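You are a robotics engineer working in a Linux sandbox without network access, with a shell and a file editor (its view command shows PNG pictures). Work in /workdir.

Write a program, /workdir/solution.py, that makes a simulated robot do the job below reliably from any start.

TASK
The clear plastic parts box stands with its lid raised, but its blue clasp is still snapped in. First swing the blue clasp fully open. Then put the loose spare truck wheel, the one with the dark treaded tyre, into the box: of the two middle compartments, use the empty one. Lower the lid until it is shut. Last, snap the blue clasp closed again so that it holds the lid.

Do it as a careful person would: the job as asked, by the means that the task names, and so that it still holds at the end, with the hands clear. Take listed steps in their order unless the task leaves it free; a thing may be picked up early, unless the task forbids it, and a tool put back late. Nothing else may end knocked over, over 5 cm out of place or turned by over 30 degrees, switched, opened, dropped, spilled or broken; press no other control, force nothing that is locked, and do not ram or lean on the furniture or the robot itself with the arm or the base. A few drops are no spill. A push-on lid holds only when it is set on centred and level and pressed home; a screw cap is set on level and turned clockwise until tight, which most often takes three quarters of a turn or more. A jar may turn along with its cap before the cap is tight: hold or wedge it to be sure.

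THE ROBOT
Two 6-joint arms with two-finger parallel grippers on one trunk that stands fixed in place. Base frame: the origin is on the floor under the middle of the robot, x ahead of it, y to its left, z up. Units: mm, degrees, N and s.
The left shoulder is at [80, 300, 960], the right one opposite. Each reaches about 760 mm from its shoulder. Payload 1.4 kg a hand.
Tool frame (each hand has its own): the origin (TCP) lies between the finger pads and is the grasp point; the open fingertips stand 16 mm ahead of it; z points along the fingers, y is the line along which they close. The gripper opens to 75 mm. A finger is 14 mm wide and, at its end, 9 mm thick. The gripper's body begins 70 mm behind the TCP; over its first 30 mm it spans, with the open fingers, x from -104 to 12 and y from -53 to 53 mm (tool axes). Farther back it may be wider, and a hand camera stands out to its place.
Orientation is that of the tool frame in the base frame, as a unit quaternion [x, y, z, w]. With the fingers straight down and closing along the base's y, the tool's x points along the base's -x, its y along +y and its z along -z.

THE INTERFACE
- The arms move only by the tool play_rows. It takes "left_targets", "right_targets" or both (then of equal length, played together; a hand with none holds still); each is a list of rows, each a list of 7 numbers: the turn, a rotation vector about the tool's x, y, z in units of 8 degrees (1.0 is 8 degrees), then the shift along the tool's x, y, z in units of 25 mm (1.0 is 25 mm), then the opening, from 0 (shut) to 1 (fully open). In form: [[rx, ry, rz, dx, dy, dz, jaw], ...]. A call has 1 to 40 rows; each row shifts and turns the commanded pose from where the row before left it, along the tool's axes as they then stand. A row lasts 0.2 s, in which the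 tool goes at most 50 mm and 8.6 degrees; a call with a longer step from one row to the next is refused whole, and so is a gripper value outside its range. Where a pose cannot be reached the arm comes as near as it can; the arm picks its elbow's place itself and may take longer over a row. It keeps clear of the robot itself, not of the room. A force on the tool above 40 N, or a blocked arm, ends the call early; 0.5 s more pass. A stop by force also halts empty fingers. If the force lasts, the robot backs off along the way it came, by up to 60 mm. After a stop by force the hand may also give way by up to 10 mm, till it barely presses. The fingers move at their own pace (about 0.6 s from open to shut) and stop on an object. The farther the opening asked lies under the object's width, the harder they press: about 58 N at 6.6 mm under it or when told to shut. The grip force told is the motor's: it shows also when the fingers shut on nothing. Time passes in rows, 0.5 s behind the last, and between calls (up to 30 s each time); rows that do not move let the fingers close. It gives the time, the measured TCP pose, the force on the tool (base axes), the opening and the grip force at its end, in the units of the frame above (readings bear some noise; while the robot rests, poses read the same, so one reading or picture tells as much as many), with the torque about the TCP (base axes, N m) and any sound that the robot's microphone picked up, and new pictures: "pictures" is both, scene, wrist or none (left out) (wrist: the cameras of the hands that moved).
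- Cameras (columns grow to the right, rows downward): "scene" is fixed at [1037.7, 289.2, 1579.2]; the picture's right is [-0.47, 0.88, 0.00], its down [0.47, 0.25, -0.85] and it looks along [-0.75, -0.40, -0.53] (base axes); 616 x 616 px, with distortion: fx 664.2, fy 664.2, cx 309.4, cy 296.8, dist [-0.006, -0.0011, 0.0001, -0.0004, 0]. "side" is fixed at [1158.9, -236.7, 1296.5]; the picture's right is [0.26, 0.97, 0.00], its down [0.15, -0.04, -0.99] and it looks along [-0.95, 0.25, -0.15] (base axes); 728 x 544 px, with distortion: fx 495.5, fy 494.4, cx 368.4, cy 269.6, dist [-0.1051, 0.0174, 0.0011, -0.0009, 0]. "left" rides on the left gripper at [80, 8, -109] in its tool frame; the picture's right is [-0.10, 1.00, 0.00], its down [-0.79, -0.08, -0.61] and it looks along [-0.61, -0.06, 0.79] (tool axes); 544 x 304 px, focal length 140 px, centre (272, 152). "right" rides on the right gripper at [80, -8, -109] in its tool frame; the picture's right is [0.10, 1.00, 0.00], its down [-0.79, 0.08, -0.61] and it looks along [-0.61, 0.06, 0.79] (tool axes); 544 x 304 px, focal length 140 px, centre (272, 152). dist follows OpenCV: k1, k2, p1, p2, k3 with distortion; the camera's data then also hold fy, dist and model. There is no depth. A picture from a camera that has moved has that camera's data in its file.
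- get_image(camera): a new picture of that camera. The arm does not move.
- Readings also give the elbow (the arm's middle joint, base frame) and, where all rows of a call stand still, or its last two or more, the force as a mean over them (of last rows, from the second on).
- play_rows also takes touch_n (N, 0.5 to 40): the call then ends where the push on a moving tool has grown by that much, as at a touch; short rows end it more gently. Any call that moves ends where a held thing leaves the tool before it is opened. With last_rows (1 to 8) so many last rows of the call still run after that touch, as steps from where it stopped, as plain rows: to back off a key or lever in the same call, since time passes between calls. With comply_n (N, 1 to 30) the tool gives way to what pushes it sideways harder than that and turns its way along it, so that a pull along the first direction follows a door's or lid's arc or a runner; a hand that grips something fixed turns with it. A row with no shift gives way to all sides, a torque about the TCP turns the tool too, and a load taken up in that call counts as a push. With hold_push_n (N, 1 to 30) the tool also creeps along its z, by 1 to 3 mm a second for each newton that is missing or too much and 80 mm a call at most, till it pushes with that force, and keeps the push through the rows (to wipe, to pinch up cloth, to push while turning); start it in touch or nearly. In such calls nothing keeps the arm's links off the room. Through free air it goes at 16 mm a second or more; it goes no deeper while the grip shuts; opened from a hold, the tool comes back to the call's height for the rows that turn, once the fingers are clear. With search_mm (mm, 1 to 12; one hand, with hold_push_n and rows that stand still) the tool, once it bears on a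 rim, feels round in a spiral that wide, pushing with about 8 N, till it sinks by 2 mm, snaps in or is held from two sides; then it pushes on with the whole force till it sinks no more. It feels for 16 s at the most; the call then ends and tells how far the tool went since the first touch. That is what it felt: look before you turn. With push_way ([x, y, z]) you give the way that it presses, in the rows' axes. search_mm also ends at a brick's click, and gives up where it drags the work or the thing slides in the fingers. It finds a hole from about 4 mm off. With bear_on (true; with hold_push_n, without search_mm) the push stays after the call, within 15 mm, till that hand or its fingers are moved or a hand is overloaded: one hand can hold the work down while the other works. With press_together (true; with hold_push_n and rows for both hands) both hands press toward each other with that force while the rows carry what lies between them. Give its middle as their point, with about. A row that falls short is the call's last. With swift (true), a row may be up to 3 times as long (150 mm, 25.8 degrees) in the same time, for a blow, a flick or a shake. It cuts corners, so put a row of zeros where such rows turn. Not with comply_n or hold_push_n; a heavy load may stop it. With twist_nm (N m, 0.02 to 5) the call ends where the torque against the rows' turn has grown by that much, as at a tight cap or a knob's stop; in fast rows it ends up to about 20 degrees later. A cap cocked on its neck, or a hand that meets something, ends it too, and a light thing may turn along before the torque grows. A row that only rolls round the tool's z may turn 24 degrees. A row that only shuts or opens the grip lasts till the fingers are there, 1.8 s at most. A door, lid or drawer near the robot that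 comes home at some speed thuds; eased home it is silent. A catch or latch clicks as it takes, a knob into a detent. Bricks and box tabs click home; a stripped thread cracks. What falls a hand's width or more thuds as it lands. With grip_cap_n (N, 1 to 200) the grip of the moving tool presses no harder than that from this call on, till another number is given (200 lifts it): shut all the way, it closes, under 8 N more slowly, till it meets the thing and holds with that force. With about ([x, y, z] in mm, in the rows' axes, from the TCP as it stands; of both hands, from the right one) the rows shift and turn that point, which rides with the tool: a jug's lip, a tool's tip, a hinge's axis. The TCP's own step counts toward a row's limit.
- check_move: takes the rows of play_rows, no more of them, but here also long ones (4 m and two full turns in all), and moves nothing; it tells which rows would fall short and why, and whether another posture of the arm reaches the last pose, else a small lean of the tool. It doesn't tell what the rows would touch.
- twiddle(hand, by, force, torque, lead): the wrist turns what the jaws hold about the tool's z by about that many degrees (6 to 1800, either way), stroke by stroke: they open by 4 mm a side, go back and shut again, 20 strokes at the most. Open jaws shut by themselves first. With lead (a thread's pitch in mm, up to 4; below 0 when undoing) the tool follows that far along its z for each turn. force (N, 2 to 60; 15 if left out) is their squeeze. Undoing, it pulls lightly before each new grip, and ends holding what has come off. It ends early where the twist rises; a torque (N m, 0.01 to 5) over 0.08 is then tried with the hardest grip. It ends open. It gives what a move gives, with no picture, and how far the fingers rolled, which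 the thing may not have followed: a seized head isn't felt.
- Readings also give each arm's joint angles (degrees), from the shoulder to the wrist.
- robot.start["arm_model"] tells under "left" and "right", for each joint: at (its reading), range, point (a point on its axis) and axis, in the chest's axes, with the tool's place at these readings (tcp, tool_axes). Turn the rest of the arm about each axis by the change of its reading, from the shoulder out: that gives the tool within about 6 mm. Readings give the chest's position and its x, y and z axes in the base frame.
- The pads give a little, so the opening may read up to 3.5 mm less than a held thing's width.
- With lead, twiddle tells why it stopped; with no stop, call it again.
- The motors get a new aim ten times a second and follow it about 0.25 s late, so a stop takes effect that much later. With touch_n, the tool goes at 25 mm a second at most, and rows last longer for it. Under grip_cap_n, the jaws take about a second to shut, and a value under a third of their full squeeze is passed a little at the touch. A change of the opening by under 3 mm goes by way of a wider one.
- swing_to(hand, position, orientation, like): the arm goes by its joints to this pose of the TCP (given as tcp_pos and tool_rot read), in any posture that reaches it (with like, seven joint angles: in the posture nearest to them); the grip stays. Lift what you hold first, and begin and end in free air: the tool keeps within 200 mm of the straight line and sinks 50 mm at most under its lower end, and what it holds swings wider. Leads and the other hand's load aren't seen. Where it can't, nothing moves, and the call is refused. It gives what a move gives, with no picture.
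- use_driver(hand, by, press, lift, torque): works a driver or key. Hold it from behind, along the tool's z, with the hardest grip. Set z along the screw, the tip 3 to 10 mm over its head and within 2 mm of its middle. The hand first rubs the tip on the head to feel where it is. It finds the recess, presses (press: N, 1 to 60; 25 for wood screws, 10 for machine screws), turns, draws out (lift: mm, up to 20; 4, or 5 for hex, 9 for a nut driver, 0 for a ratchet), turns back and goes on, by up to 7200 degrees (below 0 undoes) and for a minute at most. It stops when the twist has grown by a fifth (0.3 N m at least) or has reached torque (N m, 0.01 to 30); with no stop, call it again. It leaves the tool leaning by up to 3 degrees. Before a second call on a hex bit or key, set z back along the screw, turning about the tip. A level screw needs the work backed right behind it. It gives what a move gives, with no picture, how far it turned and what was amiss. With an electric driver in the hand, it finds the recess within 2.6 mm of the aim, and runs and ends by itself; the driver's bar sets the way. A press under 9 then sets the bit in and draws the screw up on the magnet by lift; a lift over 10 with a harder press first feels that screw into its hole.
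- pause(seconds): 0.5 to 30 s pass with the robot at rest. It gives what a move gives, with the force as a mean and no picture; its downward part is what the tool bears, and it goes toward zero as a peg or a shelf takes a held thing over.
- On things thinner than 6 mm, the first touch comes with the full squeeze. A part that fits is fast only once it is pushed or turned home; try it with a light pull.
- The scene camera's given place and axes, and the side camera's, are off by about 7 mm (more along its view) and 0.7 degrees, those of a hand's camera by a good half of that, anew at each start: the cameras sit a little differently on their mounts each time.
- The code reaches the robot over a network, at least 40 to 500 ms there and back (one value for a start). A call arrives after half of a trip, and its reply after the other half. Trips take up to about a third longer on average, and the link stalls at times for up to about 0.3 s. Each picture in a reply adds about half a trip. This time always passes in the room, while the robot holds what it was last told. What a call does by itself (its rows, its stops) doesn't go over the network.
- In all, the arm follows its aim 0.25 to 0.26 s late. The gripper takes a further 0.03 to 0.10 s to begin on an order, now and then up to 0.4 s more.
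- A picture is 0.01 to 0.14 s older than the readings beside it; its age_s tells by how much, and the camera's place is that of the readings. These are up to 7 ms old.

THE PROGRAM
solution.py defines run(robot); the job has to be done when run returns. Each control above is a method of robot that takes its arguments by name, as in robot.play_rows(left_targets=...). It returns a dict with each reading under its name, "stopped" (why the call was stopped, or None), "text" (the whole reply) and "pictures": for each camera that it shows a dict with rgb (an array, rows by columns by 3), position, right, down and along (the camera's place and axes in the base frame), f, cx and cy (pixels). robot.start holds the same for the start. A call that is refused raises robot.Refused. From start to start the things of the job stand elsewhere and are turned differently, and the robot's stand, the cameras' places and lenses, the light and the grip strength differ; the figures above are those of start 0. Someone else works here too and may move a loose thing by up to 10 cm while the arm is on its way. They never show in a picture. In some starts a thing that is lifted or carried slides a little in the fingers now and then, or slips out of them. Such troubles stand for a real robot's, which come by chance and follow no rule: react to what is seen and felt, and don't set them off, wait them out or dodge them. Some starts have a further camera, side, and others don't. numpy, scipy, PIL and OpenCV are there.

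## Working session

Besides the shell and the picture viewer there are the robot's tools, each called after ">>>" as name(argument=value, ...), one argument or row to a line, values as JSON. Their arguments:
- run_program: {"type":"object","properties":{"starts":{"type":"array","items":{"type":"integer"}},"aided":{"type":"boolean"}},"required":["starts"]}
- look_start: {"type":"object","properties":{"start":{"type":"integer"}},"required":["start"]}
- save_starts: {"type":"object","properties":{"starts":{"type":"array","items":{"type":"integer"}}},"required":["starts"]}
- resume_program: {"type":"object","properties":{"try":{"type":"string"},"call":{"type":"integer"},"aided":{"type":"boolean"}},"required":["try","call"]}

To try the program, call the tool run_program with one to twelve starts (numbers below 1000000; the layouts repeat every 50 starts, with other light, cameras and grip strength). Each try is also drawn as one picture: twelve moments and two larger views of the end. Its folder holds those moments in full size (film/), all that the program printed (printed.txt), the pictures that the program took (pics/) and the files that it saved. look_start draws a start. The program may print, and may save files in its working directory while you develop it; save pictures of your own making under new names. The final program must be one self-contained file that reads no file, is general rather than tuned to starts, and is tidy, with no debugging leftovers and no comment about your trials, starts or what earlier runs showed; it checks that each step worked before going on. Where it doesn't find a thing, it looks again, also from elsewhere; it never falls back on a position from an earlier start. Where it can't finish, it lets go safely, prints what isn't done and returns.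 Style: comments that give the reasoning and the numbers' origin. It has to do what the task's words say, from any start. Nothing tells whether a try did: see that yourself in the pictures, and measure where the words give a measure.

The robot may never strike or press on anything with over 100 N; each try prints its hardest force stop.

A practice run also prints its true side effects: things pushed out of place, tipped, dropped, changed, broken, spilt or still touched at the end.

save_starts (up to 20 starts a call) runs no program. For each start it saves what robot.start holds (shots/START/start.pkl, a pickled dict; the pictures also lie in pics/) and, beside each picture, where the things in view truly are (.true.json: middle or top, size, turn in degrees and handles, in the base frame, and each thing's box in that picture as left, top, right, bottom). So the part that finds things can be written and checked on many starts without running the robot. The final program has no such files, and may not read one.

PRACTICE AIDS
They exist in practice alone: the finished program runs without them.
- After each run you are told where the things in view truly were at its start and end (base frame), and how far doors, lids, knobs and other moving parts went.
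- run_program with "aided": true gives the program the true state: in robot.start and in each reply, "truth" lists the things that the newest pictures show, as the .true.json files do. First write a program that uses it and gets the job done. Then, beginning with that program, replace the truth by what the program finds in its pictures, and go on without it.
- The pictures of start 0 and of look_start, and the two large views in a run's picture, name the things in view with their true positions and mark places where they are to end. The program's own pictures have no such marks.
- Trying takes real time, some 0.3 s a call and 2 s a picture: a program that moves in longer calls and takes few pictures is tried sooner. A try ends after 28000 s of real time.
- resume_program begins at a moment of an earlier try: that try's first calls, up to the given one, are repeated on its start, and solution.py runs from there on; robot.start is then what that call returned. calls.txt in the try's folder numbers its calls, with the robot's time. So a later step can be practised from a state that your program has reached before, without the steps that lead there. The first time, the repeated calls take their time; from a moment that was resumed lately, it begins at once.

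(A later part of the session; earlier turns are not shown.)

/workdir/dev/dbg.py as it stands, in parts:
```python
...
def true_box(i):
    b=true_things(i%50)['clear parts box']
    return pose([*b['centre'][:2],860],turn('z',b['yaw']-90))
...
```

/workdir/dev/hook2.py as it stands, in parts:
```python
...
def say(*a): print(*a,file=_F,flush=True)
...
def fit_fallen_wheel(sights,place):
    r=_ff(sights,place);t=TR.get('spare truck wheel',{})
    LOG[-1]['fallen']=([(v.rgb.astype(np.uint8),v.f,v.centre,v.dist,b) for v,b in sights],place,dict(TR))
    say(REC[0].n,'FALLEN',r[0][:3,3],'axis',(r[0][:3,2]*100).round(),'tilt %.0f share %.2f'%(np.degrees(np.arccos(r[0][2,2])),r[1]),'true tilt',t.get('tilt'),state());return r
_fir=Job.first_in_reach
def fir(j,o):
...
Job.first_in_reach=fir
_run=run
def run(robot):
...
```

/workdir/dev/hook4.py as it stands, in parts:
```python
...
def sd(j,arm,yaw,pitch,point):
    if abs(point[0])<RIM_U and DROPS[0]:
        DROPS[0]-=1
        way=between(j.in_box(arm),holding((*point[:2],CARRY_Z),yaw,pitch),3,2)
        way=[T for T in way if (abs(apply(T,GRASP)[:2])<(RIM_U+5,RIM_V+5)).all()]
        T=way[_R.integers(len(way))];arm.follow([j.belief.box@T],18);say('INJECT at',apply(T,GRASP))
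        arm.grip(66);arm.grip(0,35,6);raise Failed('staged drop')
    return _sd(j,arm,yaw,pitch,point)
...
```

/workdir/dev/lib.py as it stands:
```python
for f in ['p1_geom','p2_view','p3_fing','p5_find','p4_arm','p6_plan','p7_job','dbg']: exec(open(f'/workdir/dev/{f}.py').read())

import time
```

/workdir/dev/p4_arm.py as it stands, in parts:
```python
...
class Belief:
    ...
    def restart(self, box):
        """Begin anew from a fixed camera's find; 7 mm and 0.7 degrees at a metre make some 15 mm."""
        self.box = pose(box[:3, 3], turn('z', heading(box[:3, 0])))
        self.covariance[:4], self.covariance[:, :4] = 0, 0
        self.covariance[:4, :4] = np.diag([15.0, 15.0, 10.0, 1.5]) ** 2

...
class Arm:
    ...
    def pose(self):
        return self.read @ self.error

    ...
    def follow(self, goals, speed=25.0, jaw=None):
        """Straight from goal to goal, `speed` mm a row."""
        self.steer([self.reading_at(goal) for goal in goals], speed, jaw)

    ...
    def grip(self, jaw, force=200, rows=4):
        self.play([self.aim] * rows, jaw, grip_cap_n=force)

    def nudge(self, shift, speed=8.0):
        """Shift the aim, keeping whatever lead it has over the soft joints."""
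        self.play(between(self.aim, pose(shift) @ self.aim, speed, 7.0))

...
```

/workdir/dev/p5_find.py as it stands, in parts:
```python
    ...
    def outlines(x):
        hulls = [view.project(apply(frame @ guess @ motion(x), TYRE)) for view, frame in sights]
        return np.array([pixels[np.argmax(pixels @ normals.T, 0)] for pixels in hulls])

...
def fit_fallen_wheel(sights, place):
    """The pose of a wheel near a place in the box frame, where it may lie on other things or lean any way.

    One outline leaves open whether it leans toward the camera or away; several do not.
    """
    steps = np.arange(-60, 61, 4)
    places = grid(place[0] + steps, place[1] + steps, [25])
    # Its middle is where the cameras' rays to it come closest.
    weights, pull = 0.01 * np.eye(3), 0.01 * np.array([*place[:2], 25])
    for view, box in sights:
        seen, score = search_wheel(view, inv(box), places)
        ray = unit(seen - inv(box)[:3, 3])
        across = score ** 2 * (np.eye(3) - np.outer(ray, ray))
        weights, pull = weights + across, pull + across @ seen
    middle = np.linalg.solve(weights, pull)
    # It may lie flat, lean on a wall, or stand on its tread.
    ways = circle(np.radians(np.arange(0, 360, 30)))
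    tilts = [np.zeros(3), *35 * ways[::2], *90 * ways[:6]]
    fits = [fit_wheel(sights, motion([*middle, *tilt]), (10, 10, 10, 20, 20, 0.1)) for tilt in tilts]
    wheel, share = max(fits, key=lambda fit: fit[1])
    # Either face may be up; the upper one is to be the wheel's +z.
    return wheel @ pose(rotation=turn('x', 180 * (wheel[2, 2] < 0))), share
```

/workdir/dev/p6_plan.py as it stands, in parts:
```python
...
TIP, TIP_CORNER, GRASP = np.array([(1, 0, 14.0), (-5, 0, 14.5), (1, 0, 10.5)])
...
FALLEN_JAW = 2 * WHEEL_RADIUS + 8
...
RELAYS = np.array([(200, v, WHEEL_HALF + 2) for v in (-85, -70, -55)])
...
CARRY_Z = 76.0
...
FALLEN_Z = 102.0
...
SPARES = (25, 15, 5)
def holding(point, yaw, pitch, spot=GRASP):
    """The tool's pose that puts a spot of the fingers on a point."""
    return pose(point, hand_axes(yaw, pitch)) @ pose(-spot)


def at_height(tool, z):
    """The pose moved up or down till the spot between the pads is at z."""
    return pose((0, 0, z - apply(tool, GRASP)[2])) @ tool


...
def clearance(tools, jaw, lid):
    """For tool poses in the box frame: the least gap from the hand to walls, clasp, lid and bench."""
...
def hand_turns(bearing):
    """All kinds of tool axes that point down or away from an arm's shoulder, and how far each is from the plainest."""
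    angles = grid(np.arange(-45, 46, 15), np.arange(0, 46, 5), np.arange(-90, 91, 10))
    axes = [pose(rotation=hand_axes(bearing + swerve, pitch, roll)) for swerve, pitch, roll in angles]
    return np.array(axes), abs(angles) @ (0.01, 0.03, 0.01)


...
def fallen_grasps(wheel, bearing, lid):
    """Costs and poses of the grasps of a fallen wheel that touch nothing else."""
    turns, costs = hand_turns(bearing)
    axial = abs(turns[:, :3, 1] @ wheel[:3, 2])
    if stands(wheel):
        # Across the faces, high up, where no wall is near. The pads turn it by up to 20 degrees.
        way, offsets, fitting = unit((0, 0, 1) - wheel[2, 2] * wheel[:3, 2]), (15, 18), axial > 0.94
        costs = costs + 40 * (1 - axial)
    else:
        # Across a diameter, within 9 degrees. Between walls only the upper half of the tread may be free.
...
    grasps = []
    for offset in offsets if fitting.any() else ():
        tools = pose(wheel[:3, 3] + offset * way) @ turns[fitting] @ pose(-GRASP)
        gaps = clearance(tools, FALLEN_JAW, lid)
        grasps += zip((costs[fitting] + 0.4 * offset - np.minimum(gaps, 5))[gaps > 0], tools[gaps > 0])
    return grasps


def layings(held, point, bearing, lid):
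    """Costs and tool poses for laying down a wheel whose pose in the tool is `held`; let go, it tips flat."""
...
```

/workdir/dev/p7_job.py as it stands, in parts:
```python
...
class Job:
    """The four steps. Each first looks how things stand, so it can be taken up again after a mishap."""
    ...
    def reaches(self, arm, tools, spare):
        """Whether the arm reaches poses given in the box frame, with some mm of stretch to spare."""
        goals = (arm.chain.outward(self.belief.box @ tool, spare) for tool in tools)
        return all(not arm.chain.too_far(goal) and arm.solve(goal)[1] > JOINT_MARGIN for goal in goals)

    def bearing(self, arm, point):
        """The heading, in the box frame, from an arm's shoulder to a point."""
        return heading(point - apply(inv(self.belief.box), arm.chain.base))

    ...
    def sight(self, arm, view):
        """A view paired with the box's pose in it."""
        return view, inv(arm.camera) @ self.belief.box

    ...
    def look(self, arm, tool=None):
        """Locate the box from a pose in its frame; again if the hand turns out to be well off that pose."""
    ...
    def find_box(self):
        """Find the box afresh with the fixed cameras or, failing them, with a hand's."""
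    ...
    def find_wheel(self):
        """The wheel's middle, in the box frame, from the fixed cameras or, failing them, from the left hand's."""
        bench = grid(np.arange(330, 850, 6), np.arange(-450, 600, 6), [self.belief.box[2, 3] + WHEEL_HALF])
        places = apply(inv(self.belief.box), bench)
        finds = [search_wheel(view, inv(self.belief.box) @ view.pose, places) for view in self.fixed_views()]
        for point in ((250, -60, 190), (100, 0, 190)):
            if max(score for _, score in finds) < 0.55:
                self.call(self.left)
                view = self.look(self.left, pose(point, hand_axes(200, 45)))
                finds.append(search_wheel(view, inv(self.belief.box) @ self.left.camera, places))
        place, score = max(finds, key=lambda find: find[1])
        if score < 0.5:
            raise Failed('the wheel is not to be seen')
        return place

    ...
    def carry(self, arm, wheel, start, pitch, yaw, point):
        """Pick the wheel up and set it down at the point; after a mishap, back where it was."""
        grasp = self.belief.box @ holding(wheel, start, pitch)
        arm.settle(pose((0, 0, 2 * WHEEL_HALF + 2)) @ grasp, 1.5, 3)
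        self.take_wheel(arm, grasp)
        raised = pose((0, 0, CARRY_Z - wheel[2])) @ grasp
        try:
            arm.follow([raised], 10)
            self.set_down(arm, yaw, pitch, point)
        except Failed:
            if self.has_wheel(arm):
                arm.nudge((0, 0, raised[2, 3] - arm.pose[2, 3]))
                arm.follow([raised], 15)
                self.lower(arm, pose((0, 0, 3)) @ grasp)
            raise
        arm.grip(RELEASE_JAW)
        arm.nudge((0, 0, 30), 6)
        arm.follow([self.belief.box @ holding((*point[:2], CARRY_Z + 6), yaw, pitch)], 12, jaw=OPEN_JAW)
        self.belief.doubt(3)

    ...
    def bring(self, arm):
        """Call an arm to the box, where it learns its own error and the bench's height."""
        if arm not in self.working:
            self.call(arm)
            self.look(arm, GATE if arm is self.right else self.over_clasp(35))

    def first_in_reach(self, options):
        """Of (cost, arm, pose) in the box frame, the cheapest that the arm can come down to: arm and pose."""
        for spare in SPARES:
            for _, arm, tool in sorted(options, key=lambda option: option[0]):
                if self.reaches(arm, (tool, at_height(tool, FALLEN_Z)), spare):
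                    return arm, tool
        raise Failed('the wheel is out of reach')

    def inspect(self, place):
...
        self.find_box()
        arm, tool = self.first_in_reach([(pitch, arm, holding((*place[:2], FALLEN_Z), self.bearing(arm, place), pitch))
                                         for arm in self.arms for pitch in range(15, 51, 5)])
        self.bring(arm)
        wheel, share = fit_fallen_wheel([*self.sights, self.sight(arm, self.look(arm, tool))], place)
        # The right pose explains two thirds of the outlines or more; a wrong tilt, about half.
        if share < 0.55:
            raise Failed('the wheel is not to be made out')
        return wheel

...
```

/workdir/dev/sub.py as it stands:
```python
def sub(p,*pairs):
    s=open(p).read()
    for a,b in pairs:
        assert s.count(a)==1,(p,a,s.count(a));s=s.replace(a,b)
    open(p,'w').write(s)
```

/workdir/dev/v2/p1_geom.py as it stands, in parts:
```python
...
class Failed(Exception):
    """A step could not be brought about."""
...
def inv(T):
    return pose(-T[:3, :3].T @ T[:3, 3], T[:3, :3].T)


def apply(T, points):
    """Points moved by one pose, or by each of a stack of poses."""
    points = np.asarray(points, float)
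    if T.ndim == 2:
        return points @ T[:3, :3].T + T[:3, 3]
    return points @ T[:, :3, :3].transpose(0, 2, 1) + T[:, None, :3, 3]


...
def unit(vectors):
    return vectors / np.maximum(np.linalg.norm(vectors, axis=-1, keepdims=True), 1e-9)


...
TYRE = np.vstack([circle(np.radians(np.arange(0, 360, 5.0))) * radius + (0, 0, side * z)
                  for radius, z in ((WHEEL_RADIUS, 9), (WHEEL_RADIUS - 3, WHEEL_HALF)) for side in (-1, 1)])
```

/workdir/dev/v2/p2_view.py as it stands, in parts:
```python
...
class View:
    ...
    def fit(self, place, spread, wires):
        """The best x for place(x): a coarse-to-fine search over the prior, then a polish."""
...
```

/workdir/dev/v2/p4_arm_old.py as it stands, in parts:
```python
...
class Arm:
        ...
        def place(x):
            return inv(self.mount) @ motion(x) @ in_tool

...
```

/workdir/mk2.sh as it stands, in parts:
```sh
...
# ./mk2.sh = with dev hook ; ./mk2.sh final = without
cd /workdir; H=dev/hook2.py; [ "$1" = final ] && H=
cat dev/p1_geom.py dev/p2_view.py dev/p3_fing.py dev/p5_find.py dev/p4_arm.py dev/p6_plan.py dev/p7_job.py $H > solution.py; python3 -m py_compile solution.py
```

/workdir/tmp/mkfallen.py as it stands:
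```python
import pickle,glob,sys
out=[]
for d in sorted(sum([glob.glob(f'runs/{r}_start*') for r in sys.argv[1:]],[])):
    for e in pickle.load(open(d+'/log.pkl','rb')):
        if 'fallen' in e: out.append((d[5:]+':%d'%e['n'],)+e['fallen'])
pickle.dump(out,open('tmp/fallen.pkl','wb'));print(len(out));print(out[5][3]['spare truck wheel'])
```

```bash
cd /workdir; grep -v -e search_box -e find_box -e search_wheel -e lid_angle runs/020_start237/dbg.txt | cut -c1-190 | sed -n 1,60p
```

```text
8 find_wheel () -> [ 339.9 -211.1   13.5] 
8 plan_carry ([ 339.9 -211.1   13.5]) -> (L 45 -122 -152 [-7.5 41.9 39. ]) 
10 obs l 1 561:0.66/561:0.66/561:0.66 n2.1 d [-11.8  21.5   4.1] at [178.  72. 117.] | c 0.0 l 85.0 box [530.0, -88.0] -148.0 w [ 333. -188.   14.]
12 obs l 1 615:0.76/611:0.75/611:0.75 n1.2 d [-0.7  0.9  0.2] at [185.  53. 114.] | c 0.0 l 85.0 box [530.0, -88.0] -148.0 w [ 333. -188.   14.]
12 plan_carry ([ 339.9 -211.1   13.5]) -> (L 45 -120 -149 [-7.5 41.9 39. ]) 
14 obs l 0 199:0.54/199:0.54 n1.9 d [0. 0. 0.] at [ 341. -202.   95.] | c 0.0 l 85.0 box [530.0, -88.0] -148.0 w [ 333. -188.   14.]
14 fit_wheel d [-4.4 -3.7 -2.3 -0.6 -0.4] 0.79
14 wheel_near (L . [ 339.9 -211.1   13.5]) -> [ 335.5 -185.9   11.2] 
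14 plan_carry ([ 335.5 -185.9   11.2]) -> (L 45 -122 -149 [-7.5 41.9 39. ]) 
16 obs l 1 231:0.47/248:0.49 n1.3 d [ 2.  -2.3  3. ] at [ 342. -183.   91.] | c 0.0 l 85.0 box [530.0, -88.0] -148.0 w [ 333. -188.   14.]
16 fit_wheel d [-0.6 -0.   0.8  0.3  0. ] 0.90
16 wheel_near (L . [ 335.5 -185.9   11.2]) -> [ 333.9 -186.9   14.3] 
18 obs l 1 245:0.44/258:0.47 n1.0 d [1.7 0.5 1.5] at [ 340. -180.   65.] | c 0.0 l 85.0 box [530.0, -88.0] -148.0 w [ 333. -188.   14.]
18 fit_wheel d [ 1.4  2.8  1.9  0.2 -0.4] 0.81
18 wheel_near (L . [ 333.9 -186.9   14.3]) -> [ 335.3 -187.1   15.4] 
25 grip (L 0 35 6) -> None w 59.9
INJECT at [25.2 20.3 75.1]
28 grip (L 66) -> None w 65.5
29 grip (L 0 35 6) -> None w 59.4
35 carry RAISED Failed('staged drop')
35 stow_wheel RAISED Failed('staged drop')
36 grip (L 67.4) -> None w 67.2
42 find_wheel () -> [107.5 -50.2  13.5] 
   pick left 16 z [-13. -22. -97.] y [ 86. -51.   0.] at [107.5 -50.2 102. ] gap 60.4
46 obs l 1 463:0.58/462:0.58/465:0.59 n1.7 d [ 0.2 24.4 -3.3] at [186.  76. 110.] | c 0.0 l 83.2 box [519.0, 176.0] -152.0 w [108.2 -56.4  26. ]
48 obs l 1 522:0.65/521:0.64/521:0.64 n1.5 d [-1.6 -0.2 -0.2] at [183.  53. 111.] | c 0.0 l 83.2 box [519.0, 176.0] -152.0 w [108.2 -56.4  26. ]
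50 obs l 1 1010:0.73/1010:0.73/1010:0.73 n0.9 d [ 1.2  4.7 -0.9] at [112. -42. 114.] | c 0.0 l 83.2 box [519.0, 176.0] -152.0 w [108.2 -56.4  26. ]
50 FALLEN [108.  -55.6  23.8] axis [32. 86. 40.] tilt 66 share 0.69 true tilt 0 | c 0.0 l 83.2 box [519.0, 176.0] -152.0 w [108.2 -56.4  26. ]
50 retrieve RAISED Failed('the wheel is out of reach')
50 recover RAISED Failed('the wheel is out of reach')
50 stow_wheel RAISED Failed('the wheel is out of reach')
51 grip (L 75) -> None w 75.0
56 find_wheel () -> [107.5 -50.   13.5] 
   pick left 16 z [-13. -22. -97.] y [ 86. -51.   0.] at [107.5 -50.  102. ] gap 60.4
60 obs l 1 453:0.56/452:0.56/452:0.56 n1.5 d [-1.  22.9  0.7] at [187.  76. 115.] | c 0.0 l 83.2 box [519.0, 176.0] -152.0 w [108.2 -56.4  26. ]
62 obs l 1 496:0.61/504:0.62/504:0.62 n1.1 d [-1.5 -0.1 -0.3] at [184.  52. 113.] | c 0.0 l 83.2 box [519.0, 176.0] -152.0 w [108.2 -56.4  26. ]
64 obs l 1 1000:0.72/1000:0.72/1000:0.72 n0.8 d [ 3.3  3.2 -1.8] at [114. -44. 113.] | c 0.0 l 83.2 box [519.0, 176.0] -152.0 w [108.2 -56.4  26. ]
64 FALLEN [107.8 -55.5  23.4] axis [31. 86. 41.] tilt 66 share 0.69 true tilt 0 | c 0.0 l 83.2 box [519.0, 176.0] -152.0 w [108.2 -56.4  26. ]
64 retrieve RAISED Failed('the wheel is out of reach')
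64 recover RAISED Failed('the wheel is out of reach')
64 stow_wheel RAISED Failed('the wheel is out of reach')
65 grip (L 75) -> None w 75.0
70 find_wheel () -> [107.5 -50.2  13.5] 
   pick left 16 z [-13. -22. -97.] y [ 86. -51.   0.] at [107.5 -50.2 102. ] gap 60.4
74 obs l 1 469:0.59/469:0.59/471:0.59 n1.5 d [-1.3 23.1  3. ] at [187.  75. 116.] | c 0.0 l 83.2 box [519.0, 176.0] -152.0 w [108.2 -56.4  26. ]
76 obs l 1 504:0.62/508:0.63/509:0.63 n1.5 d [-1.6 -0.4 -0.4] at [185.  53. 113.] | c 0.0 l 83.2 box [519.0, 176.0] -152.0 w [108.2 -56.4  26. ]
78 obs l 1 1038:0.74/1038:0.74/1038:0.74 n0.8 d [ 3.7  2.1 -2. ] at [115. -43. 112.] | c 0.0 l 83.2 box [519.0, 176.0] -152.0 w [108.2 -56.4  26. ]
78 FALLEN [107.9 -55.6  23.7] axis [31. 86. 40.] tilt 66 share 0.71 true tilt 0 | c 0.0 l 83.2 box [519.0, 176.0] -152.0 w [108.2 -56.4  26. ]
78 retrieve RAISED Failed('the wheel is out of reach')
78 recover RAISED Failed('the wheel is out of reach')
78 stow_wheel RAISED Failed('the wheel is out of reach')
79 grip (L 75) -> None w 75.0
84 find_wheel () -> [107.5 -50.1  13.5] 
   pick left 16 z [-13. -22. -97.] y [ 86. -51.   0.] at [107.5 -50.1 102. ] gap 60.4
88 obs l 1 452:0.57/452:0.57/452:0.57 n1.4 d [ 0.5 21.8  5.3] at [189.  73. 118.] | c 0.0 l 83.2 box [519.0, 176.0] -152.0 w [108.2 -56.4  26. ]
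90 obs l 1 509:0.63/509:0.63/509:0.63 n1.4 d [-2.1  0.7 -0.4] at [184.  54. 111.] | c 0.0 l 83.2 box [519.0, 176.0] -152.0 w [108.2 -56.4  26. ]
92 obs l 1 1034:0.73/1034:0.73/1034:0.73 n0.8 d [ 3.5  2.3 -2.4] at [113. -45. 112.] | c 0.0 l 83.2 box [519.0, 176.0] -152.0 w [108.2 -56.4  26. ]
92 FALLEN [107.9 -55.6  23.9] axis [33. 85. 41.] tilt 66 share 0.74 true tilt 0 | c 0.0 l 83.2 box [519.0, 176.0] -152.0 w [108.2 -56.4  26. ]
92 retrieve RAISED Failed('the wheel is out of reach')
92 recover RAISED Failed('the wheel is out of reach')
```

View /workdir/runs/020_start237/film.png

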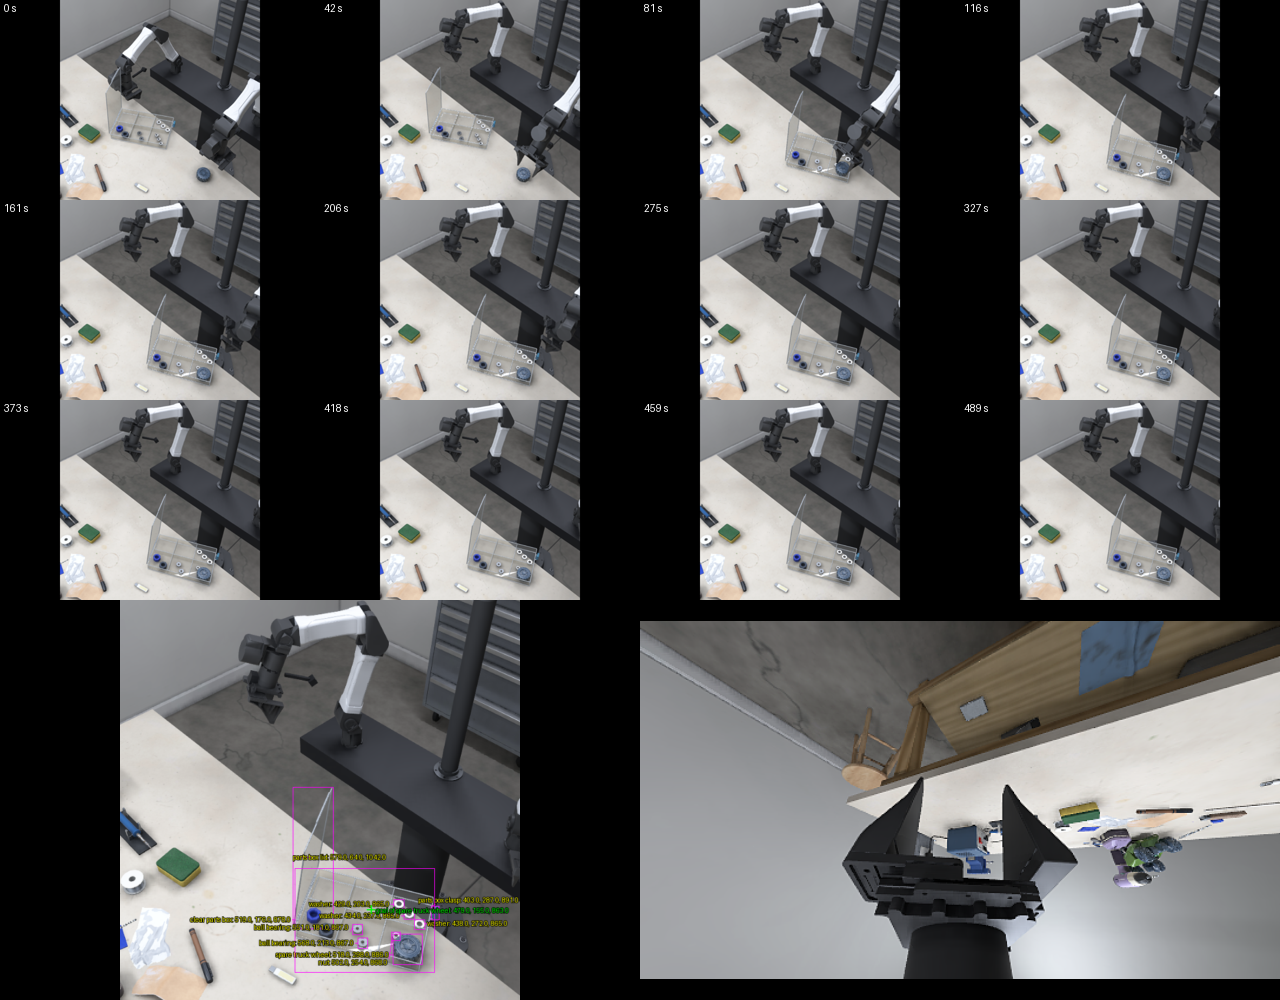

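```bash
cd /workdir; for s in 219 247 223; do echo == $s; grep -e INJECT -e FALLEN -e pick -e "grip (. 0 35" -e RAISED -e '!call' -e retrieve runs/020_start$s/dbg.txt | grep -v -e "stow_wheel RAISED" -e "recover RAISED" -e "pick [a-z]* 16 " | cut -c1-170; done
```

```text
== 219
21 grip (L 0 35 6) -> None w 59.3
INJECT at [ 95.2 -75.3  73.2]
25 grip (L 0 35 6) -> None w 0.2
25 carry RAISED Failed('staged drop')
38 FALLEN [103.3 -54.1  26.2] axis [ -4.   5. 100.] tilt 4 share 0.69 true tilt 0 | c 0.0 l 85.0 box [580.0, 11.0] -148.0 w [103.1 -53.8  26. ]
   pick left 1780 z [-33. -47. -82.] y [ 72. -69.  10.] at [103.1 -54.   29.2] gap 2.7
   pick left 3950 z [-37. -43. -82.] y [ 76. -65.   0.] at [200.1 -85.   19.6] gap 13.8
50 grip (L 0 35 6) -> None w 61.0
59 retrieve (.) -> [200.1 -85.   13.5] 
68 grip (L 0 35 6) -> None w 59.6
INJECT at [42.9  9.8 72.8]
72 grip (L 0 35 6) -> None w 0.0
72 carry RAISED Failed('staged drop')
84 FALLEN [ 23.7 -17.1  48.8] axis [ -3.   1. 100.] tilt 2 share 0.95 true tilt 0 | c 0.0 l 84.9 box [580.0, 11.0] -148.0 w [ 23.5 -17.1  49. ]
   pick left 4448 z [-55. -34. -77.] y [ 53. -85.   0.] at [ 23.7 -17.1  48.8] gap 6.5
   pick left 3735 z [-42. -49. -77.] y [ 76. -65.   0.] at [200.  -85.   16.5] gap 10.6
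95 grip (L 0 35 6) -> None w 59.7
103 retrieve (.) -> [200.  -85.   13.5] 
112 grip (L 0 35 6) -> None w 59.6
INJECT at [43.4 10.8 72.7]
116 grip (L 0 35 6) -> None w 59.7
122 carry RAISED Failed('staged drop')
135 FALLEN [109.2 -56.4  25.2] axis [-6. 68. 73.] tilt 43 share 0.83 true tilt 0 | c 0.0 l 83.1 box [562.0, 108.0] -146.0 w [109.  -56.6  26. ]
   pick left 1201 z [  3. -50. -87.] y [100.   6.   0.] at [109.2 -56.4  25.2] gap 3.5
   pick left 3663 z [  -3.   -8. -100.] y [31. 95. -9.] at [200.  -55.   22.4] gap 16.2
147 grip (L 0 35 6) -> None w 59.4
156 retrieve (.) -> [200.  -55.   13.5] 
167 grip (L 0 35 6) -> None w 59.7
== 247
19 grip (L 0 35 6) -> None w 59.4
INJECT at [ 99.7 -50.1  70.6]
23 grip (L 0 35 6) -> None w 0.2
23 carry RAISED Failed('staged drop')
35 FALLEN [107.  -43.6  25.9] axis [16. 17. 97.] tilt 14 share 0.78 true tilt 15 | c 0.0 l 85.0 box [562.0, 0.0] -148.0 w [107.3 -43.4  25. ]
   pick left 2217 z [-49.   7. -87.] y [-29. -95.   9.] at [107.5 -43.1  28.8] gap 3.8
   pick left 3849 z [-29. -31. -91.] y [ 90. -41. -14.] at [200.1 -85.   19.1] gap 8.7
47 grip (L 0 35 6) -> None w 60.3
56 retrieve (.) -> [200.1 -85.   13.5] 
65 grip (L 0 35 6) -> None w 59.6
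INJECT at [30.9 18.3 74.4]
69 grip (L 0 35 6) -> None w 0.0
69 carry RAISED Failed('staged drop')
81 FALLEN [14.6 37.7 31.4] axis [-53.  -1.  85.] tilt 32 share 0.85 true tilt 32 | c 0.0 l 84.8 box [562.0, 1.0] -148.0 w [14.4 38.2 32. ]
   pick right 874 z [ 17. -62. -77.] y [ 87. -27.  41.] at [14.6 37.7 31.4] gap 5.5
   pick right 3283 z [ 37. -60. -71.] y [-37.  60. -71.] at [200.  -55.   34.5] gap 6.2
93 grip (R 0 35 6) -> None w 0.1
93 retrieve RAISED Failed('the fingers missed the wheel')
107 FALLEN [15.4 35.2 18.2] axis [ -3.   3. 100.] tilt 3 share 0.72 true tilt 0 | c 0.0 l 84.5 box [568.0, 25.0] -150.0 w [16.4 34.4 18. ]
== 223
19 grip (R 0 35 6) -> None w 59.3
INJECT at [ 95.7 -16.5  73.9]
23 grip (R 0 35 6) -> None w 0.0
23 carry RAISED Failed('staged drop')
37 FALLEN [ 81.8 -28.7  33.2] axis [ -4. -56.  83.] tilt 34 share 0.77 true tilt 35 | c 0.0 l 85.0 box [480.0, -128.0] -148.0 w [ 81.3 -28.4  33. ]
   pick left 1087 z [-47. -16. -87.] y [ 83. -40. -38.] at [ 81.8 -28.7  33.2] gap 5.0
   pick left 3528 z [-62. -33. -71.] y [ 57. -81. -12.] at [200.  -70.   19.4] gap 8.8
54 grip (L 0 35 6) -> None w 27.2
54 retrieve RAISED Failed('the fingers missed the wheel')
67 FALLEN [ 73.7 -39.8  36.2] axis [-92.  37.  15.] tilt 82 share 0.85 true tilt 98 | c 0.0 l 84.7 box [480.0, -128.0] -148.0 w [ 73.9 -40.3  36. ]
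   pick right 750 z [-21. -37. -91.] y [ 93. -35.  -7.] at [ 75.8 -40.6  51. ] gap 13.0
   pick right 269 z [ 17. -69. -71.] y [  0.  72. -70.] at [203.9 -74.2  41.9] gap 13.3
75 grip (R 0 35 6) -> None w 26.4
84 retrieve (.) -> [203.9 -74.2  13.5] 
95 grip (R 0 35 6) -> None w 59.7
INJECT at [10.9 30.6 76. ]
99 grip (R 0 35 6) -> None w 0.1
99 carry RAISED Failed('staged drop')
112 FALLEN [ 8.4 36.6 17.4] axis [-46.  41.  78.] tilt 38 share 0.69 true tilt 180 | c 0.0 l 84.7 box [480.0, -125.0] -148.0 w [ 8.4 36.  18. ]
```

```bash
cd /workdir; grep -v -e search_box -e find_box -e search_wheel -e lid_angle runs/020_start234/dbg.txt | cut -c1-200 | sed -n 1,40p; for s in 234 205 243; do echo == $s; grep -e FALLEN runs/020_start$s/dbg.txt | cut -c1-170 | head -5; done; grep search_wheel runs/020_start243/dbg.txt | cut -c1-100| sed -n 4,12p
```

```text
8 find_wheel () -> [ 291.6 -115.6   13.5] 
8 plan_carry ([ 291.6 -115.6   13.5]) -> (L 45 -127 -144 [-7.5 41.9 36. ]) 
10 obs l 1 497:0.67/497:0.67/497:0.67 n0.9 d [ 7.7 -1.2  6.7] at [197.  49. 121.] | c 0.0 l 85.0 box [583.0, -50.0] -148.0 w [ 289.5 -116.    14. ]
10 plan_carry ([ 291.6 -115.6   13.5]) -> (L 45 -127 -145 [-7.5 41.9 36. ]) 
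12 obs l 1 578:0.59/578:0.59 n1.0 d [-0.7  2.1  0.5] at [ 292. -105.   87.] | c 0.0 l 85.0 box [583.0, -50.0] -148.0 w [ 289.5 -116.    14. ]
12 fit_wheel d [-0.6  0.6  1.2  0.6 -0.4] 0.98
12 wheel_near (L . [ 291.6 -115.6   13.5]) -> [ 291.9 -116.1   14.7] 
14 obs l 1 578:0.60/577:0.60 n2.5 d [ 0.9 -1.7  2.2] at [ 294. -111.   69.] | c 0.0 l 85.0 box [583.0, -50.0] -148.0 w [ 289.5 -116.    14. ]
14 fit_wheel d [ 0.7  1.8  2.2  0.7 -1.2] 0.96
14 wheel_near (L . [ 291.9 -116.1   14.7]) -> [ 292.6 -118.3   15.7] 
19 grip (L 0 35 6) -> None w 59.5
INJECT at [75.1 -1.3 73.1]
22 grip (L 66) -> None w 65.5
   !call 23 {'stopped': 'stopped in row 3 (left hand): the held thing left the tool; the commanded pose is now the measured one', 'stopped in row 3 (left hand)': 'the held thing left the tool; the com
23 grip RAISED Failed('the left arm stopped (stopped in row 3 (left hand): the held thing left the tool; the commanded pose is now the measured one)')
23 carry RAISED Failed('the left arm stopped (stopped in row 3 (left hand): the held thing left the tool; the commanded pose is now the measured one)')
23 stow_wheel RAISED Failed('the left arm stopped (stopped in row 3 (left hand): the held thing left the tool; the commanded pose is now the measured one)')
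24 grip (L 40.2) -> None w 40.0
29 find_wheel () -> [ 81.9 -32.9  13.5] 
   pick left 16 z [-55. -33. -77.] y [ 51. -86.   0.] at [ 81.9 -32.9 102. ] gap 59.6
33 obs l 1 457:0.61/456:0.61/456:0.61 n0.8 d [ 4.  -2.1  2.9] at [194.  50. 119.] | c 0.0 l 85.0 box [583.0, -50.0] -148.0 w [ 81.8 -27.6  33. ]
35 obs l 1 914:0.75/914:0.75/914:0.75 n0.6 d [-1.5  0.3 -0.8] at [ 88. -27. 113.] | c 0.0 l 85.0 box [583.0, -50.0] -148.0 w [ 81.8 -27.6  33. ]
35 FALLEN [ 82.4 -27.4  32.8] axis [ -2. -61.  79.] tilt 38 share 0.78 true tilt 36 | c 0.0 l 85.0 box [583.0, -50.0] -148.0 w [ 81.8 -27.6  33. ]
   pick left 912 z [-49. -29. -82.] y [ 79. -54. -29.] at [ 82.3 -29.2  35.1] gap 5.8
   pick left 2137 z [-54. -46. -71.] y [ 65. -76.   0.] at [199.5 -55.8  27.1] gap 21.1
37 obs l 1 820:0.67/820:0.67/820:0.67 n1.0 d [-1.8  2.3 -0.3] at [ 84. -21. 116.] | c 0.0 l 85.0 box [583.0, -50.0] -148.0 w [ 81.8 -27.6  33. ]
47 grip (L 0 35 6) -> None w 61.0
49 obs l 1 679:0.66/678:0.66 n0.8 d [ 0.8 -1.3  1.9] at [204. -50. 105.] | c 0.0 l 84.9 box [583.0, -50.0] -148.0 w [198.9 -53.5  91. ]
54 grip (L 75) -> None w 75.0
56 retrieve (.) -> [199.5 -55.8  13.5] 
56 recover ([ 81.9 -32.9  13.5]) -> [199.5 -55.8  13.5] 
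56 plan_carry ([199.5 -55.8  13.5]) -> (L 45 -140 -144 [-7.5 41.9 36. ]) 
58 obs l 1 686:0.67/689:0.67 n1.6 d [ 1.9 -1.1  0.5] at [205. -53.  99.] | c 0.0 l 84.9 box [583.0, -50.0] -148.0 w [198.5 -52.1  14. ]
58 fit_wheel d [-0.1 -0.4  0.8  0.3  0.2] 0.90
58 wheel_near (L . [199.5 -55.8  13.5]) -> [200.3 -52.1  14.3] 
60 obs l 1 556:0.59/556:0.59 n1.1 d [ 1.1 -0.2 -0.5] at [207. -50.  66.] | c 0.0 l 84.9 box [583.0, -50.0] -148.0 w [198.5 -52.1  14. ]
60 fit_wheel d [-2.2 -1.5 -0.2  1.1  0.5] 0.88
60 wheel_near (L . [200.3 -52.1  14.3]) -> [200.1 -52.6  13.3] 
65 grip (L 0 35 6) -> None w 59.4
INJECT at [22.4 28.3 74.8]
== 234
35 FALLEN [ 82.4 -27.4  32.8] axis [ -2. -61.  79.] tilt 38 share 0.78 true tilt 36 | c 0.0 l 85.0 box [583.0, -50.0] -148.0 w [ 81.8 -27.6  33. ]
81 FALLEN [-8.4 61.2 34.2] axis [-46. -89.   1.] tilt 89 share 0.89 true tilt 90 | c 0.0 l 84.9 box [583.0, -50.0] -148.0 w [-9.  61.1 35. ]
132 FALLEN [106.9 -33.3  18.5] axis [-14.  36.  92.] tilt 23 share 0.49 true tilt 168 | c 0.0 l 84.5 box [578.0, -56.0] -146.0 w [107.2 -32.5  24. ]
144 FALLEN [107.  -33.2  22.6] axis [12.  5. 99.] tilt 8 share 0.50 true tilt 168 | c 0.0 l 84.5 box [578.0, -56.0] -146.0 w [107.2 -32.5  24. ]
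156 FALLEN [106.9 -33.1  22.7] axis [13.  3. 99.] tilt 8 share 0.48 true tilt 168 | c 0.0 l 84.5 box [578.0, -56.0] -146.0 w [107.2 -32.5  24. ]
== 205
39 FALLEN [ 88.5 -25.3  38.4] axis [  2. -48.  88.] tilt 29 share 0.83 true tilt 27 | c 0.0 l 85.0 box [582.0, 50.0] -148.0 w [ 87.9 -25.4  38. ]
85 FALLEN [ 2.9 23.9 34.2] axis [ 0. 63. 77.] tilt 39 share 0.92 true tilt 40 | c 0.0 l 85.0 box [582.0, 50.0] -148.0 w [ 1.8 23.6 34. ]
99 FALLEN [ 2.9 23.9 34.2] axis [ 1. 63. 77.] tilt 39 share 0.94 true tilt 40 | c 0.0 l 85.0 box [582.0, 50.0] -148.0 w [ 1.8 23.6 34. ]
113 FALLEN [ 2.8 23.8 34.3] axis [ 1. 63. 78.] tilt 39 share 0.94 true tilt 40 | c 0.0 l 85.0 box [582.0, 50.0] -148.0 w [ 1.8 23.6 34. ]
127 FALLEN [ 2.9 23.9 34.3] axis [ 1. 63. 78.] tilt 39 share 0.95 true tilt 40 | c 0.0 l 85.0 box [582.0, 50.0] -148.0 w [ 1.8 23.6 34. ]
== 243
14 search_wheel (. . .) -> ([ 230.9 -164.6   13.5] 0.933) 
29 search_wheel (. . .) -> ([32.5 28.8 13.5] 0.382) 
29 search_wheel (. . .) -> ([26.5 71.  13.5] 0.311) 
31 search_wheel (. . .) -> ([-18.9  40.4  13.5] 0.347) 
33 search_wheel (. . .) -> ([ 2.8 33.6 13.5] 0.36) 
39 search_wheel (. . .) -> ([32.5 30.8 13.5] 0.403) 
39 search_wheel (. . .) -> ([26.4 71.  13.5] 0.313) 
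41 search_wheel (. . .) -> ([-19.9  39.5  13.5] 0.358) 
43 search_wheel (. . .) -> ([ 2.8 33.6 13.5] 0.361) 
```

```bash
cd /workdir; python3 tmp/mkfallen.py 019 020 | head -1; python3 - <<'E'
exec(open('/workdir/dev/sub.py').read())
sub('dev/hook4.py',("arm.grip(66);arm.grip(0,35,6);raise","arm.grip(75);raise"))
sub('dev/p5_find.py',("""    wheel, share = max(fits, key=lambda fit: fit[1])
""","""
    def worth(fit):
        # A wrong tilt may fit nearly as well, but it then reaches down through the bench.
        wheel, share = fit
        return share + 0.05 * min(apply(wheel, TYRE)[:, 2].min() + 1, 0) + 0.05 * abs(wheel[2, 2])

    wheel, share = max(fits, key=worth)
"""))
sub('dev/p6_plan.py',("np.arange(-45, 46, 15), np.arange(0, 46, 5), np.arange(-90, 91, 10)","np.arange(-60, 61, 15), np.arange(0, 46, 5), np.arange(-90, 91, 10)"),
("""        # Across a diameter, within 9 degrees. Between walls only the upper half of the tread may be free.
        way, offsets, fitting = wheel[:3, 2], (0, 3, 6, 9), axial < 0.15
""","""        # Across a level diameter, within 9 degrees. Between walls only the upper half of the tread may be free.
        way, offsets, fitting = wheel[:3, 2], (0, 3, 6, 9), np.maximum(axial, abs(turns[:, 2, 1])) < 0.15
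"""))
s=open('dev/p7_job.py').read()
a=s.index("    def first_in_reach");b=s.index("        self.bring(arm)\n        self.look(arm, at_height(grasp")
s=s[:a]+'''    def cheapest(self, arm, options, spare):
        """Of pairs of a cost and a pose in the box frame, the cheapest that the arm can come down to; or None."""
        return next(((cost, tool) for cost, tool in sorted(options, key=lambda option: option[0])
                     if self.reaches(arm, (tool, at_height(tool, FALLEN_Z)), spare)), None)

    def inspect(self, place):
        """The pose of a wheel that may have fallen any way, by all cameras together."""
        self.find_box()
        looks = ((arm, holding((*place[:2], FALLEN_Z), self.bearing(arm, place), pitch))
                 for pitch in range(15, 61, 5) for arm in self.arms)
        arm, tool = next(((arm, tool) for arm, tool in looks if self.reaches(arm, [tool], SPARES[1])), (None, None))
        if arm is None:
            raise Failed('the wheel is out of reach')
        self.bring(arm)
        wheel, share = fit_fallen_wheel([*self.sights, self.sight(arm, self.look(arm, tool))], place)
        # Walls and dark parts beside the wheel may hide half of its outlines.
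        if share < 0.45:
            raise Failed('the wheel is not to be made out')
        return wheel

    def plan_retrieval(self, wheel):
        """An arm, its grasp of a fallen wheel, and its pose when it lays the wheel on the bench."""
        for spare in SPARES:
            plans = []
            for arm in self.arms:
                grasp = self.cheapest(arm, fallen_grasps(wheel, self.bearing(arm, wheel[:3, 3]), self.lid), spare)
                laid = grasp and self.cheapest(arm, [option for relay in RELAYS for option in layings(
                    inv(grasp[1]) @ wheel, relay, self.bearing(arm, relay), self.lid)], spare)
                if laid:
                    plans.append((grasp[0], arm, grasp[1], laid[1]))
            if plans:
                return min(plans, key=lambda plan: plan[0])[1:]
        raise Failed('there is no way to take the fallen wheel')

    def retrieve(self, wheel):
        """Lift a fallen wheel and lay it on the bench, as level as the hand can turn it. Gives its middle."""
        arm, grasp, laid = self.plan_retrieval(wheel)
'''+s[b:]
open('dev/p7_job.py','w').write(s)
sub('dev/p7_job.py',("""                arm.nudge((0, 0, raised[2, 3] - arm.pose[2, 3]))
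                arm.follow([raised], 15)
""","""                # Back higher up, since the wheel may have slid down in the fingers.
                raised = pose((0, 0, FALLEN_Z - CARRY_Z)) @ raised
                arm.nudge((0, 0, raised[2, 3] - arm.pose[2, 3]))
                arm.follow([raised], 15)
"""),
("""        if score < 0.5:
            raise Failed('the wheel is not to be seen')""","""        # A wheel that has fallen onto its tread shows little of its face; a closer look then follows.
        if score < (0.3 if self.retrying else 0.5):
            raise Failed('the wheel is not to be seen')"""))
s=open('dev/hook2.py').read()
a=s.index("_fir=Job");b=s.index("_run=run")
s=s[:a]+'''_pr=Job.plan_retrieval
def pr(j,w):
    a,T,X=_pr(j,w);say('   pick',a.side,'z',(T[:3,2]*100).round(),'y',(T[:3,1]*100).round(),'at',apply(T,GRASP),'gap %.1f'%clearance([T],FALLEN_JAW,j.lid)[0],'laid tilt %.0f'%np.degrees(np.arccos(abs((X@inv(T)@w)[2,2]))));return a,T,X
Job.plan_retrieval=pr
'''+s[b:]
open('dev/hook2.py','w').write(s)
E
sed -i 's/Pool(4)/Pool(3)/' tmp/ff1.py; nproc; OMP_NUM_THREADS=1 python3 tmp/ff1.py 2>&1 | grep -v ^019 | sed 's/020_start//' | awk '{k=substr($1,1,3) $(NF-3) $(NF-1); if(!(k in s)||s[k]<2){print}; s[k]++}'
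```

```text
54
2
205:39 n3 [ 88.5 -25.3  38.4] axis [  2. -48.  88.] tilt 29 share 0.83 true 27 yaw -25.0 5.0s
205:85 n3 [ 2.9 23.9 34.2] axis [ 0. 63. 78.] tilt 39 share 0.92 true 40 yaw -32.0 5.3s
205:99 n3 [ 2.9 23.9 34.2] axis [ 0. 63. 77.] tilt 39 share 0.94 true 40 yaw -32.0 5.5s
219:38 n3 [103.3 -54.1  26.2] axis [ -4.   5. 100.] tilt 4 share 0.69 true 0 yaw -107.0 7.0s
219:84 n3 [ 23.7 -17.1  48.8] axis [ -3.   1. 100.] tilt 2 share 0.95 true 0 yaw -71.0 5.5s
219:135 n3 [109.5 -56.5  25.8] axis [ -1.   9. 100.] tilt 5 share 0.76 true 0 yaw -51.0 4.7s
223:37 n3 [ 81.8 -28.7  33.2] axis [ -4. -56.  83.] tilt 34 share 0.77 true 35 yaw -153.0 4.5s
223:67 n3 [ 73.7 -39.8  36.2] axis [-92.  37.  15.] tilt 82 share 0.85 true 98 yaw -177.0 4.9s
223:112 n3 [ 8.4 36.5 17.6] axis [ -2.  -1. 100.] tilt 2 share 0.64 true 180 yaw -160.0 5.2s
234:35 n3 [ 82.4 -27.4  32.8] axis [ -2. -61.  79.] tilt 38 share 0.78 true 36 yaw -142.0 6.3s
234:81 n3 [-8.4 61.2 34.2] axis [-46. -89.   1.] tilt 89 share 0.89 true 90 yaw 96.0 7.0s
234:132 n3 [106.9 -33.2  22.9] axis [13.  3. 99.] tilt 8 share 0.47 true 168 yaw 59.0 6.6s
234:144 n3 [107.  -33.2  22.6] axis [12.  5. 99.] tilt 8 share 0.50 true 168 yaw 59.0 5.8s
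237:50 n3 [108.  -55.9  26.4] axis [ -0.   6. 100.] tilt 4 share 0.66 true 0 yaw 95.0 6.1s
237:64 n3 [107.9 -55.9  26. ] axis [ -0.   5. 100.] tilt 3 share 0.67 true 0 yaw 95.0 5.5s
242:36 n3 [45.  -6.2 49. ] axis [ -4.   3. 100.] tilt 3 share 0.76 true 0 yaw 86.0 3.1s
242:82 n3 [110.3 -36.5  32.2] axis [-57.  -0.  82.] tilt 35 share 0.74 true 34 yaw 99.0 3.7s
242:132 n3 [ 90.8 -38.   25. ] axis [29. -6. 95.] tilt 17 share 0.73 true 13 yaw 145.0 3.5s
247:35 n3 [107.  -43.6  25.9] axis [16. 17. 97.] tilt 14 share 0.78 true 15 yaw 14.0 3.9s
247:81 n3 [14.6 37.7 31.4] axis [-53.  -1.  85.] tilt 32 share 0.85 true 32 yaw 96.0 3.2s
247:107 n3 [15.4 35.2 18.2] axis [ -3.   3. 100.] tilt 3 share 0.72 true 0 yaw 98.0 2.5s
```

```bash
cd /workdir; cat > tmp/res3.py <<'E'
exec(open('/workdir/dev/lib.py').read())
from multiprocessing import Pool
st=pickle.load(open('shots/47/start.pkl','rb'))
class R: start=st
W=[((88.5,-25.3,38.4),(2,-48,88)),((2.9,23.9,34.2),(0,63,78)),((81.8,-28.7,33.2),(-4,-56,83)),((110.3,-36.5,32.2),(-57,0,82)),((14.6,37.7,31.4),(-53,-1,85)),((107.1,-24.3,33.1),(-3,-66,75)),((108,-56,26),(0,6,100)),((3,-23.9,34.2),(0,-63,78)),((0,-50,24),(0,5,100))]
def one(k):
    c,ax=W[k//4];lay=(5,23,43,34)[k%4];ax=unit(np.array(ax,float))
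    w=pose(c,Rotation.align_vectors([ax],[(0,0,1)])[0].as_matrix())
    j=Job(R);j.belief.restart(true_box(lay));j.lid=85;t=time.time();s='%d %s '%(lay,c)
    try:
        a,T,X=j.plan_retrieval(w);s+='%s z%s gap %.1f tilt %.0f'%(a.side,T[:3,2].round(1),clearance([T],69,85)[0],np.degrees(np.arccos(abs((X@inv(T)@w)[2,2]))))
    except Failed as e: s+='FAIL'
    return s+' %.1fs'%(time.time()-t)
if __name__=='__main__':
    with Pool(2) as p: print('\n'.join(p.map(one,range(4*len(W)))))
E
OMP_NUM_THREADS=1 python3 tmp/res3.py
```

```text
5 (88.5, -25.3, 38.4) left z[-0.3 -0.5 -0.8] gap 6.6 tilt 15 1.3s
23 (88.5, -25.3, 38.4) right z[-0.2 -0.4 -0.9] gap 5.4 tilt 7 1.6s
43 (88.5, -25.3, 38.4) right z[-0.3 -0.5 -0.8] gap 5.1 tilt 17 1.6s
34 (88.5, -25.3, 38.4) left z[-0.3 -0.6 -0.8] gap 5.3 tilt 21 3.0s
5 (2.9, 23.9, 34.2) left z[-0.2 -0.7 -0.7] gap 4.8 tilt 5 4.3s
23 (2.9, 23.9, 34.2) right z[-0.  -0.2 -1. ] gap 5.2 tilt 31 2.7s
43 (2.9, 23.9, 34.2) right z[-0.1 -0.4 -0.9] gap 5.0 tilt 25 1.8s
34 (2.9, 23.9, 34.2) right z[ 0.1 -0.6 -0.8] gap 5.2 tilt 51 2.8s
5 (81.8, -28.7, 33.2) left z[-0.1 -0.6 -0.8] gap 1.5 tilt 29 1.1s
23 (81.8, -28.7, 33.2) right z[-0.1 -0.6 -0.8] gap 2.0 tilt 24 1.4s
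43 (81.8, -28.7, 33.2) right z[-0.1 -0.6 -0.8] gap 2.0 tilt 24 1.6s
34 (81.8, -28.7, 33.2) left z[-0.4 -0.6 -0.7] gap 2.8 tilt 32 2.2s
5 (110.3, -36.5, 32.2) left z[-0.6  0.  -0.8] gap 0.4 tilt 26 0.9s
23 (110.3, -36.5, 32.2) left z[-0.6  0.1 -0.8] gap 0.1 tilt 25 1.3s
43 (110.3, -36.5, 32.2) left z[-0.6  0.  -0.8] gap 0.4 tilt 25 1.0s
34 (110.3, -36.5, 32.2) left z[-0.6 -0.4 -0.7] gap 0.0 tilt 32 0.7s
5 (14.6, 37.7, 31.4) left z[-0.5 -0.3 -0.8] gap 2.2 tilt 20 0.7s
23 (14.6, 37.7, 31.4) right z[-0.5 -0.4 -0.8] gap 3.5 tilt 23 1.2s
43 (14.6, 37.7, 31.4) left z[-0.6 -0.4 -0.7] gap 1.3 tilt 30 1.4s
34 (14.6, 37.7, 31.4) left z[-0.6 -0.4 -0.7] gap 3.3 tilt 29 1.0s
5 (107.1, -24.3, 33.1) left z[ 0.1 -0.7 -0.7] gap 2.5 tilt 41 0.7s
23 (107.1, -24.3, 33.1) right z[ 0.  -0.7 -0.7] gap 2.7 tilt 41 1.4s
43 (107.1, -24.3, 33.1) right z[ 0.  -0.7 -0.7] gap 2.7 tilt 41 1.4s
34 (107.1, -24.3, 33.1) left z[-0.2 -0.7 -0.7] gap 0.6 tilt 41 1.5s
5 (108, -56, 26) left z[-0.5 -0.1 -0.9] gap 2.5 tilt 2 1.2s
23 (108, -56, 26) left z[-0.5 -0.1 -0.9] gap 2.9 tilt 2 2.7s
43 (108, -56, 26) left z[-0.6 -0.1 -0.8] gap 2.5 tilt 2 1.6s
34 (108, -56, 26) left z[-0.6 -0.  -0.8] gap 2.9 tilt 3 1.4s
5 (3, -23.9, 34.2) left z[-0.3 -0.6 -0.7] gap 0.2 tilt 37 1.1s
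23 (3, -23.9, 34.2) right z[ 0.1 -0.3 -0.9] gap 6.1 tilt 14 1.1s
43 (3, -23.9, 34.2) right z[ 0.1 -0.6 -0.8] gap 4.9 tilt 29 0.9s
34 (3, -23.9, 34.2) right z[ 0.1 -0.7 -0.7] gap 4.9 tilt 49 7.0s
5 (0, -50, 24) left z[-0.6 -0.4 -0.7] gap 4.3 tilt 4 2.7s
23 (0, -50, 24) right z[-0.1 -0.4 -0.9] gap 5.9 tilt 3 2.7s
43 (0, -50, 24) right z[-0.1 -0.6 -0.8] gap 4.1 tilt 8 1.6s
34 (0, -50, 24) right z[-0.3 -0.7 -0.7] gap 4.8 tilt 22 9.8s
```

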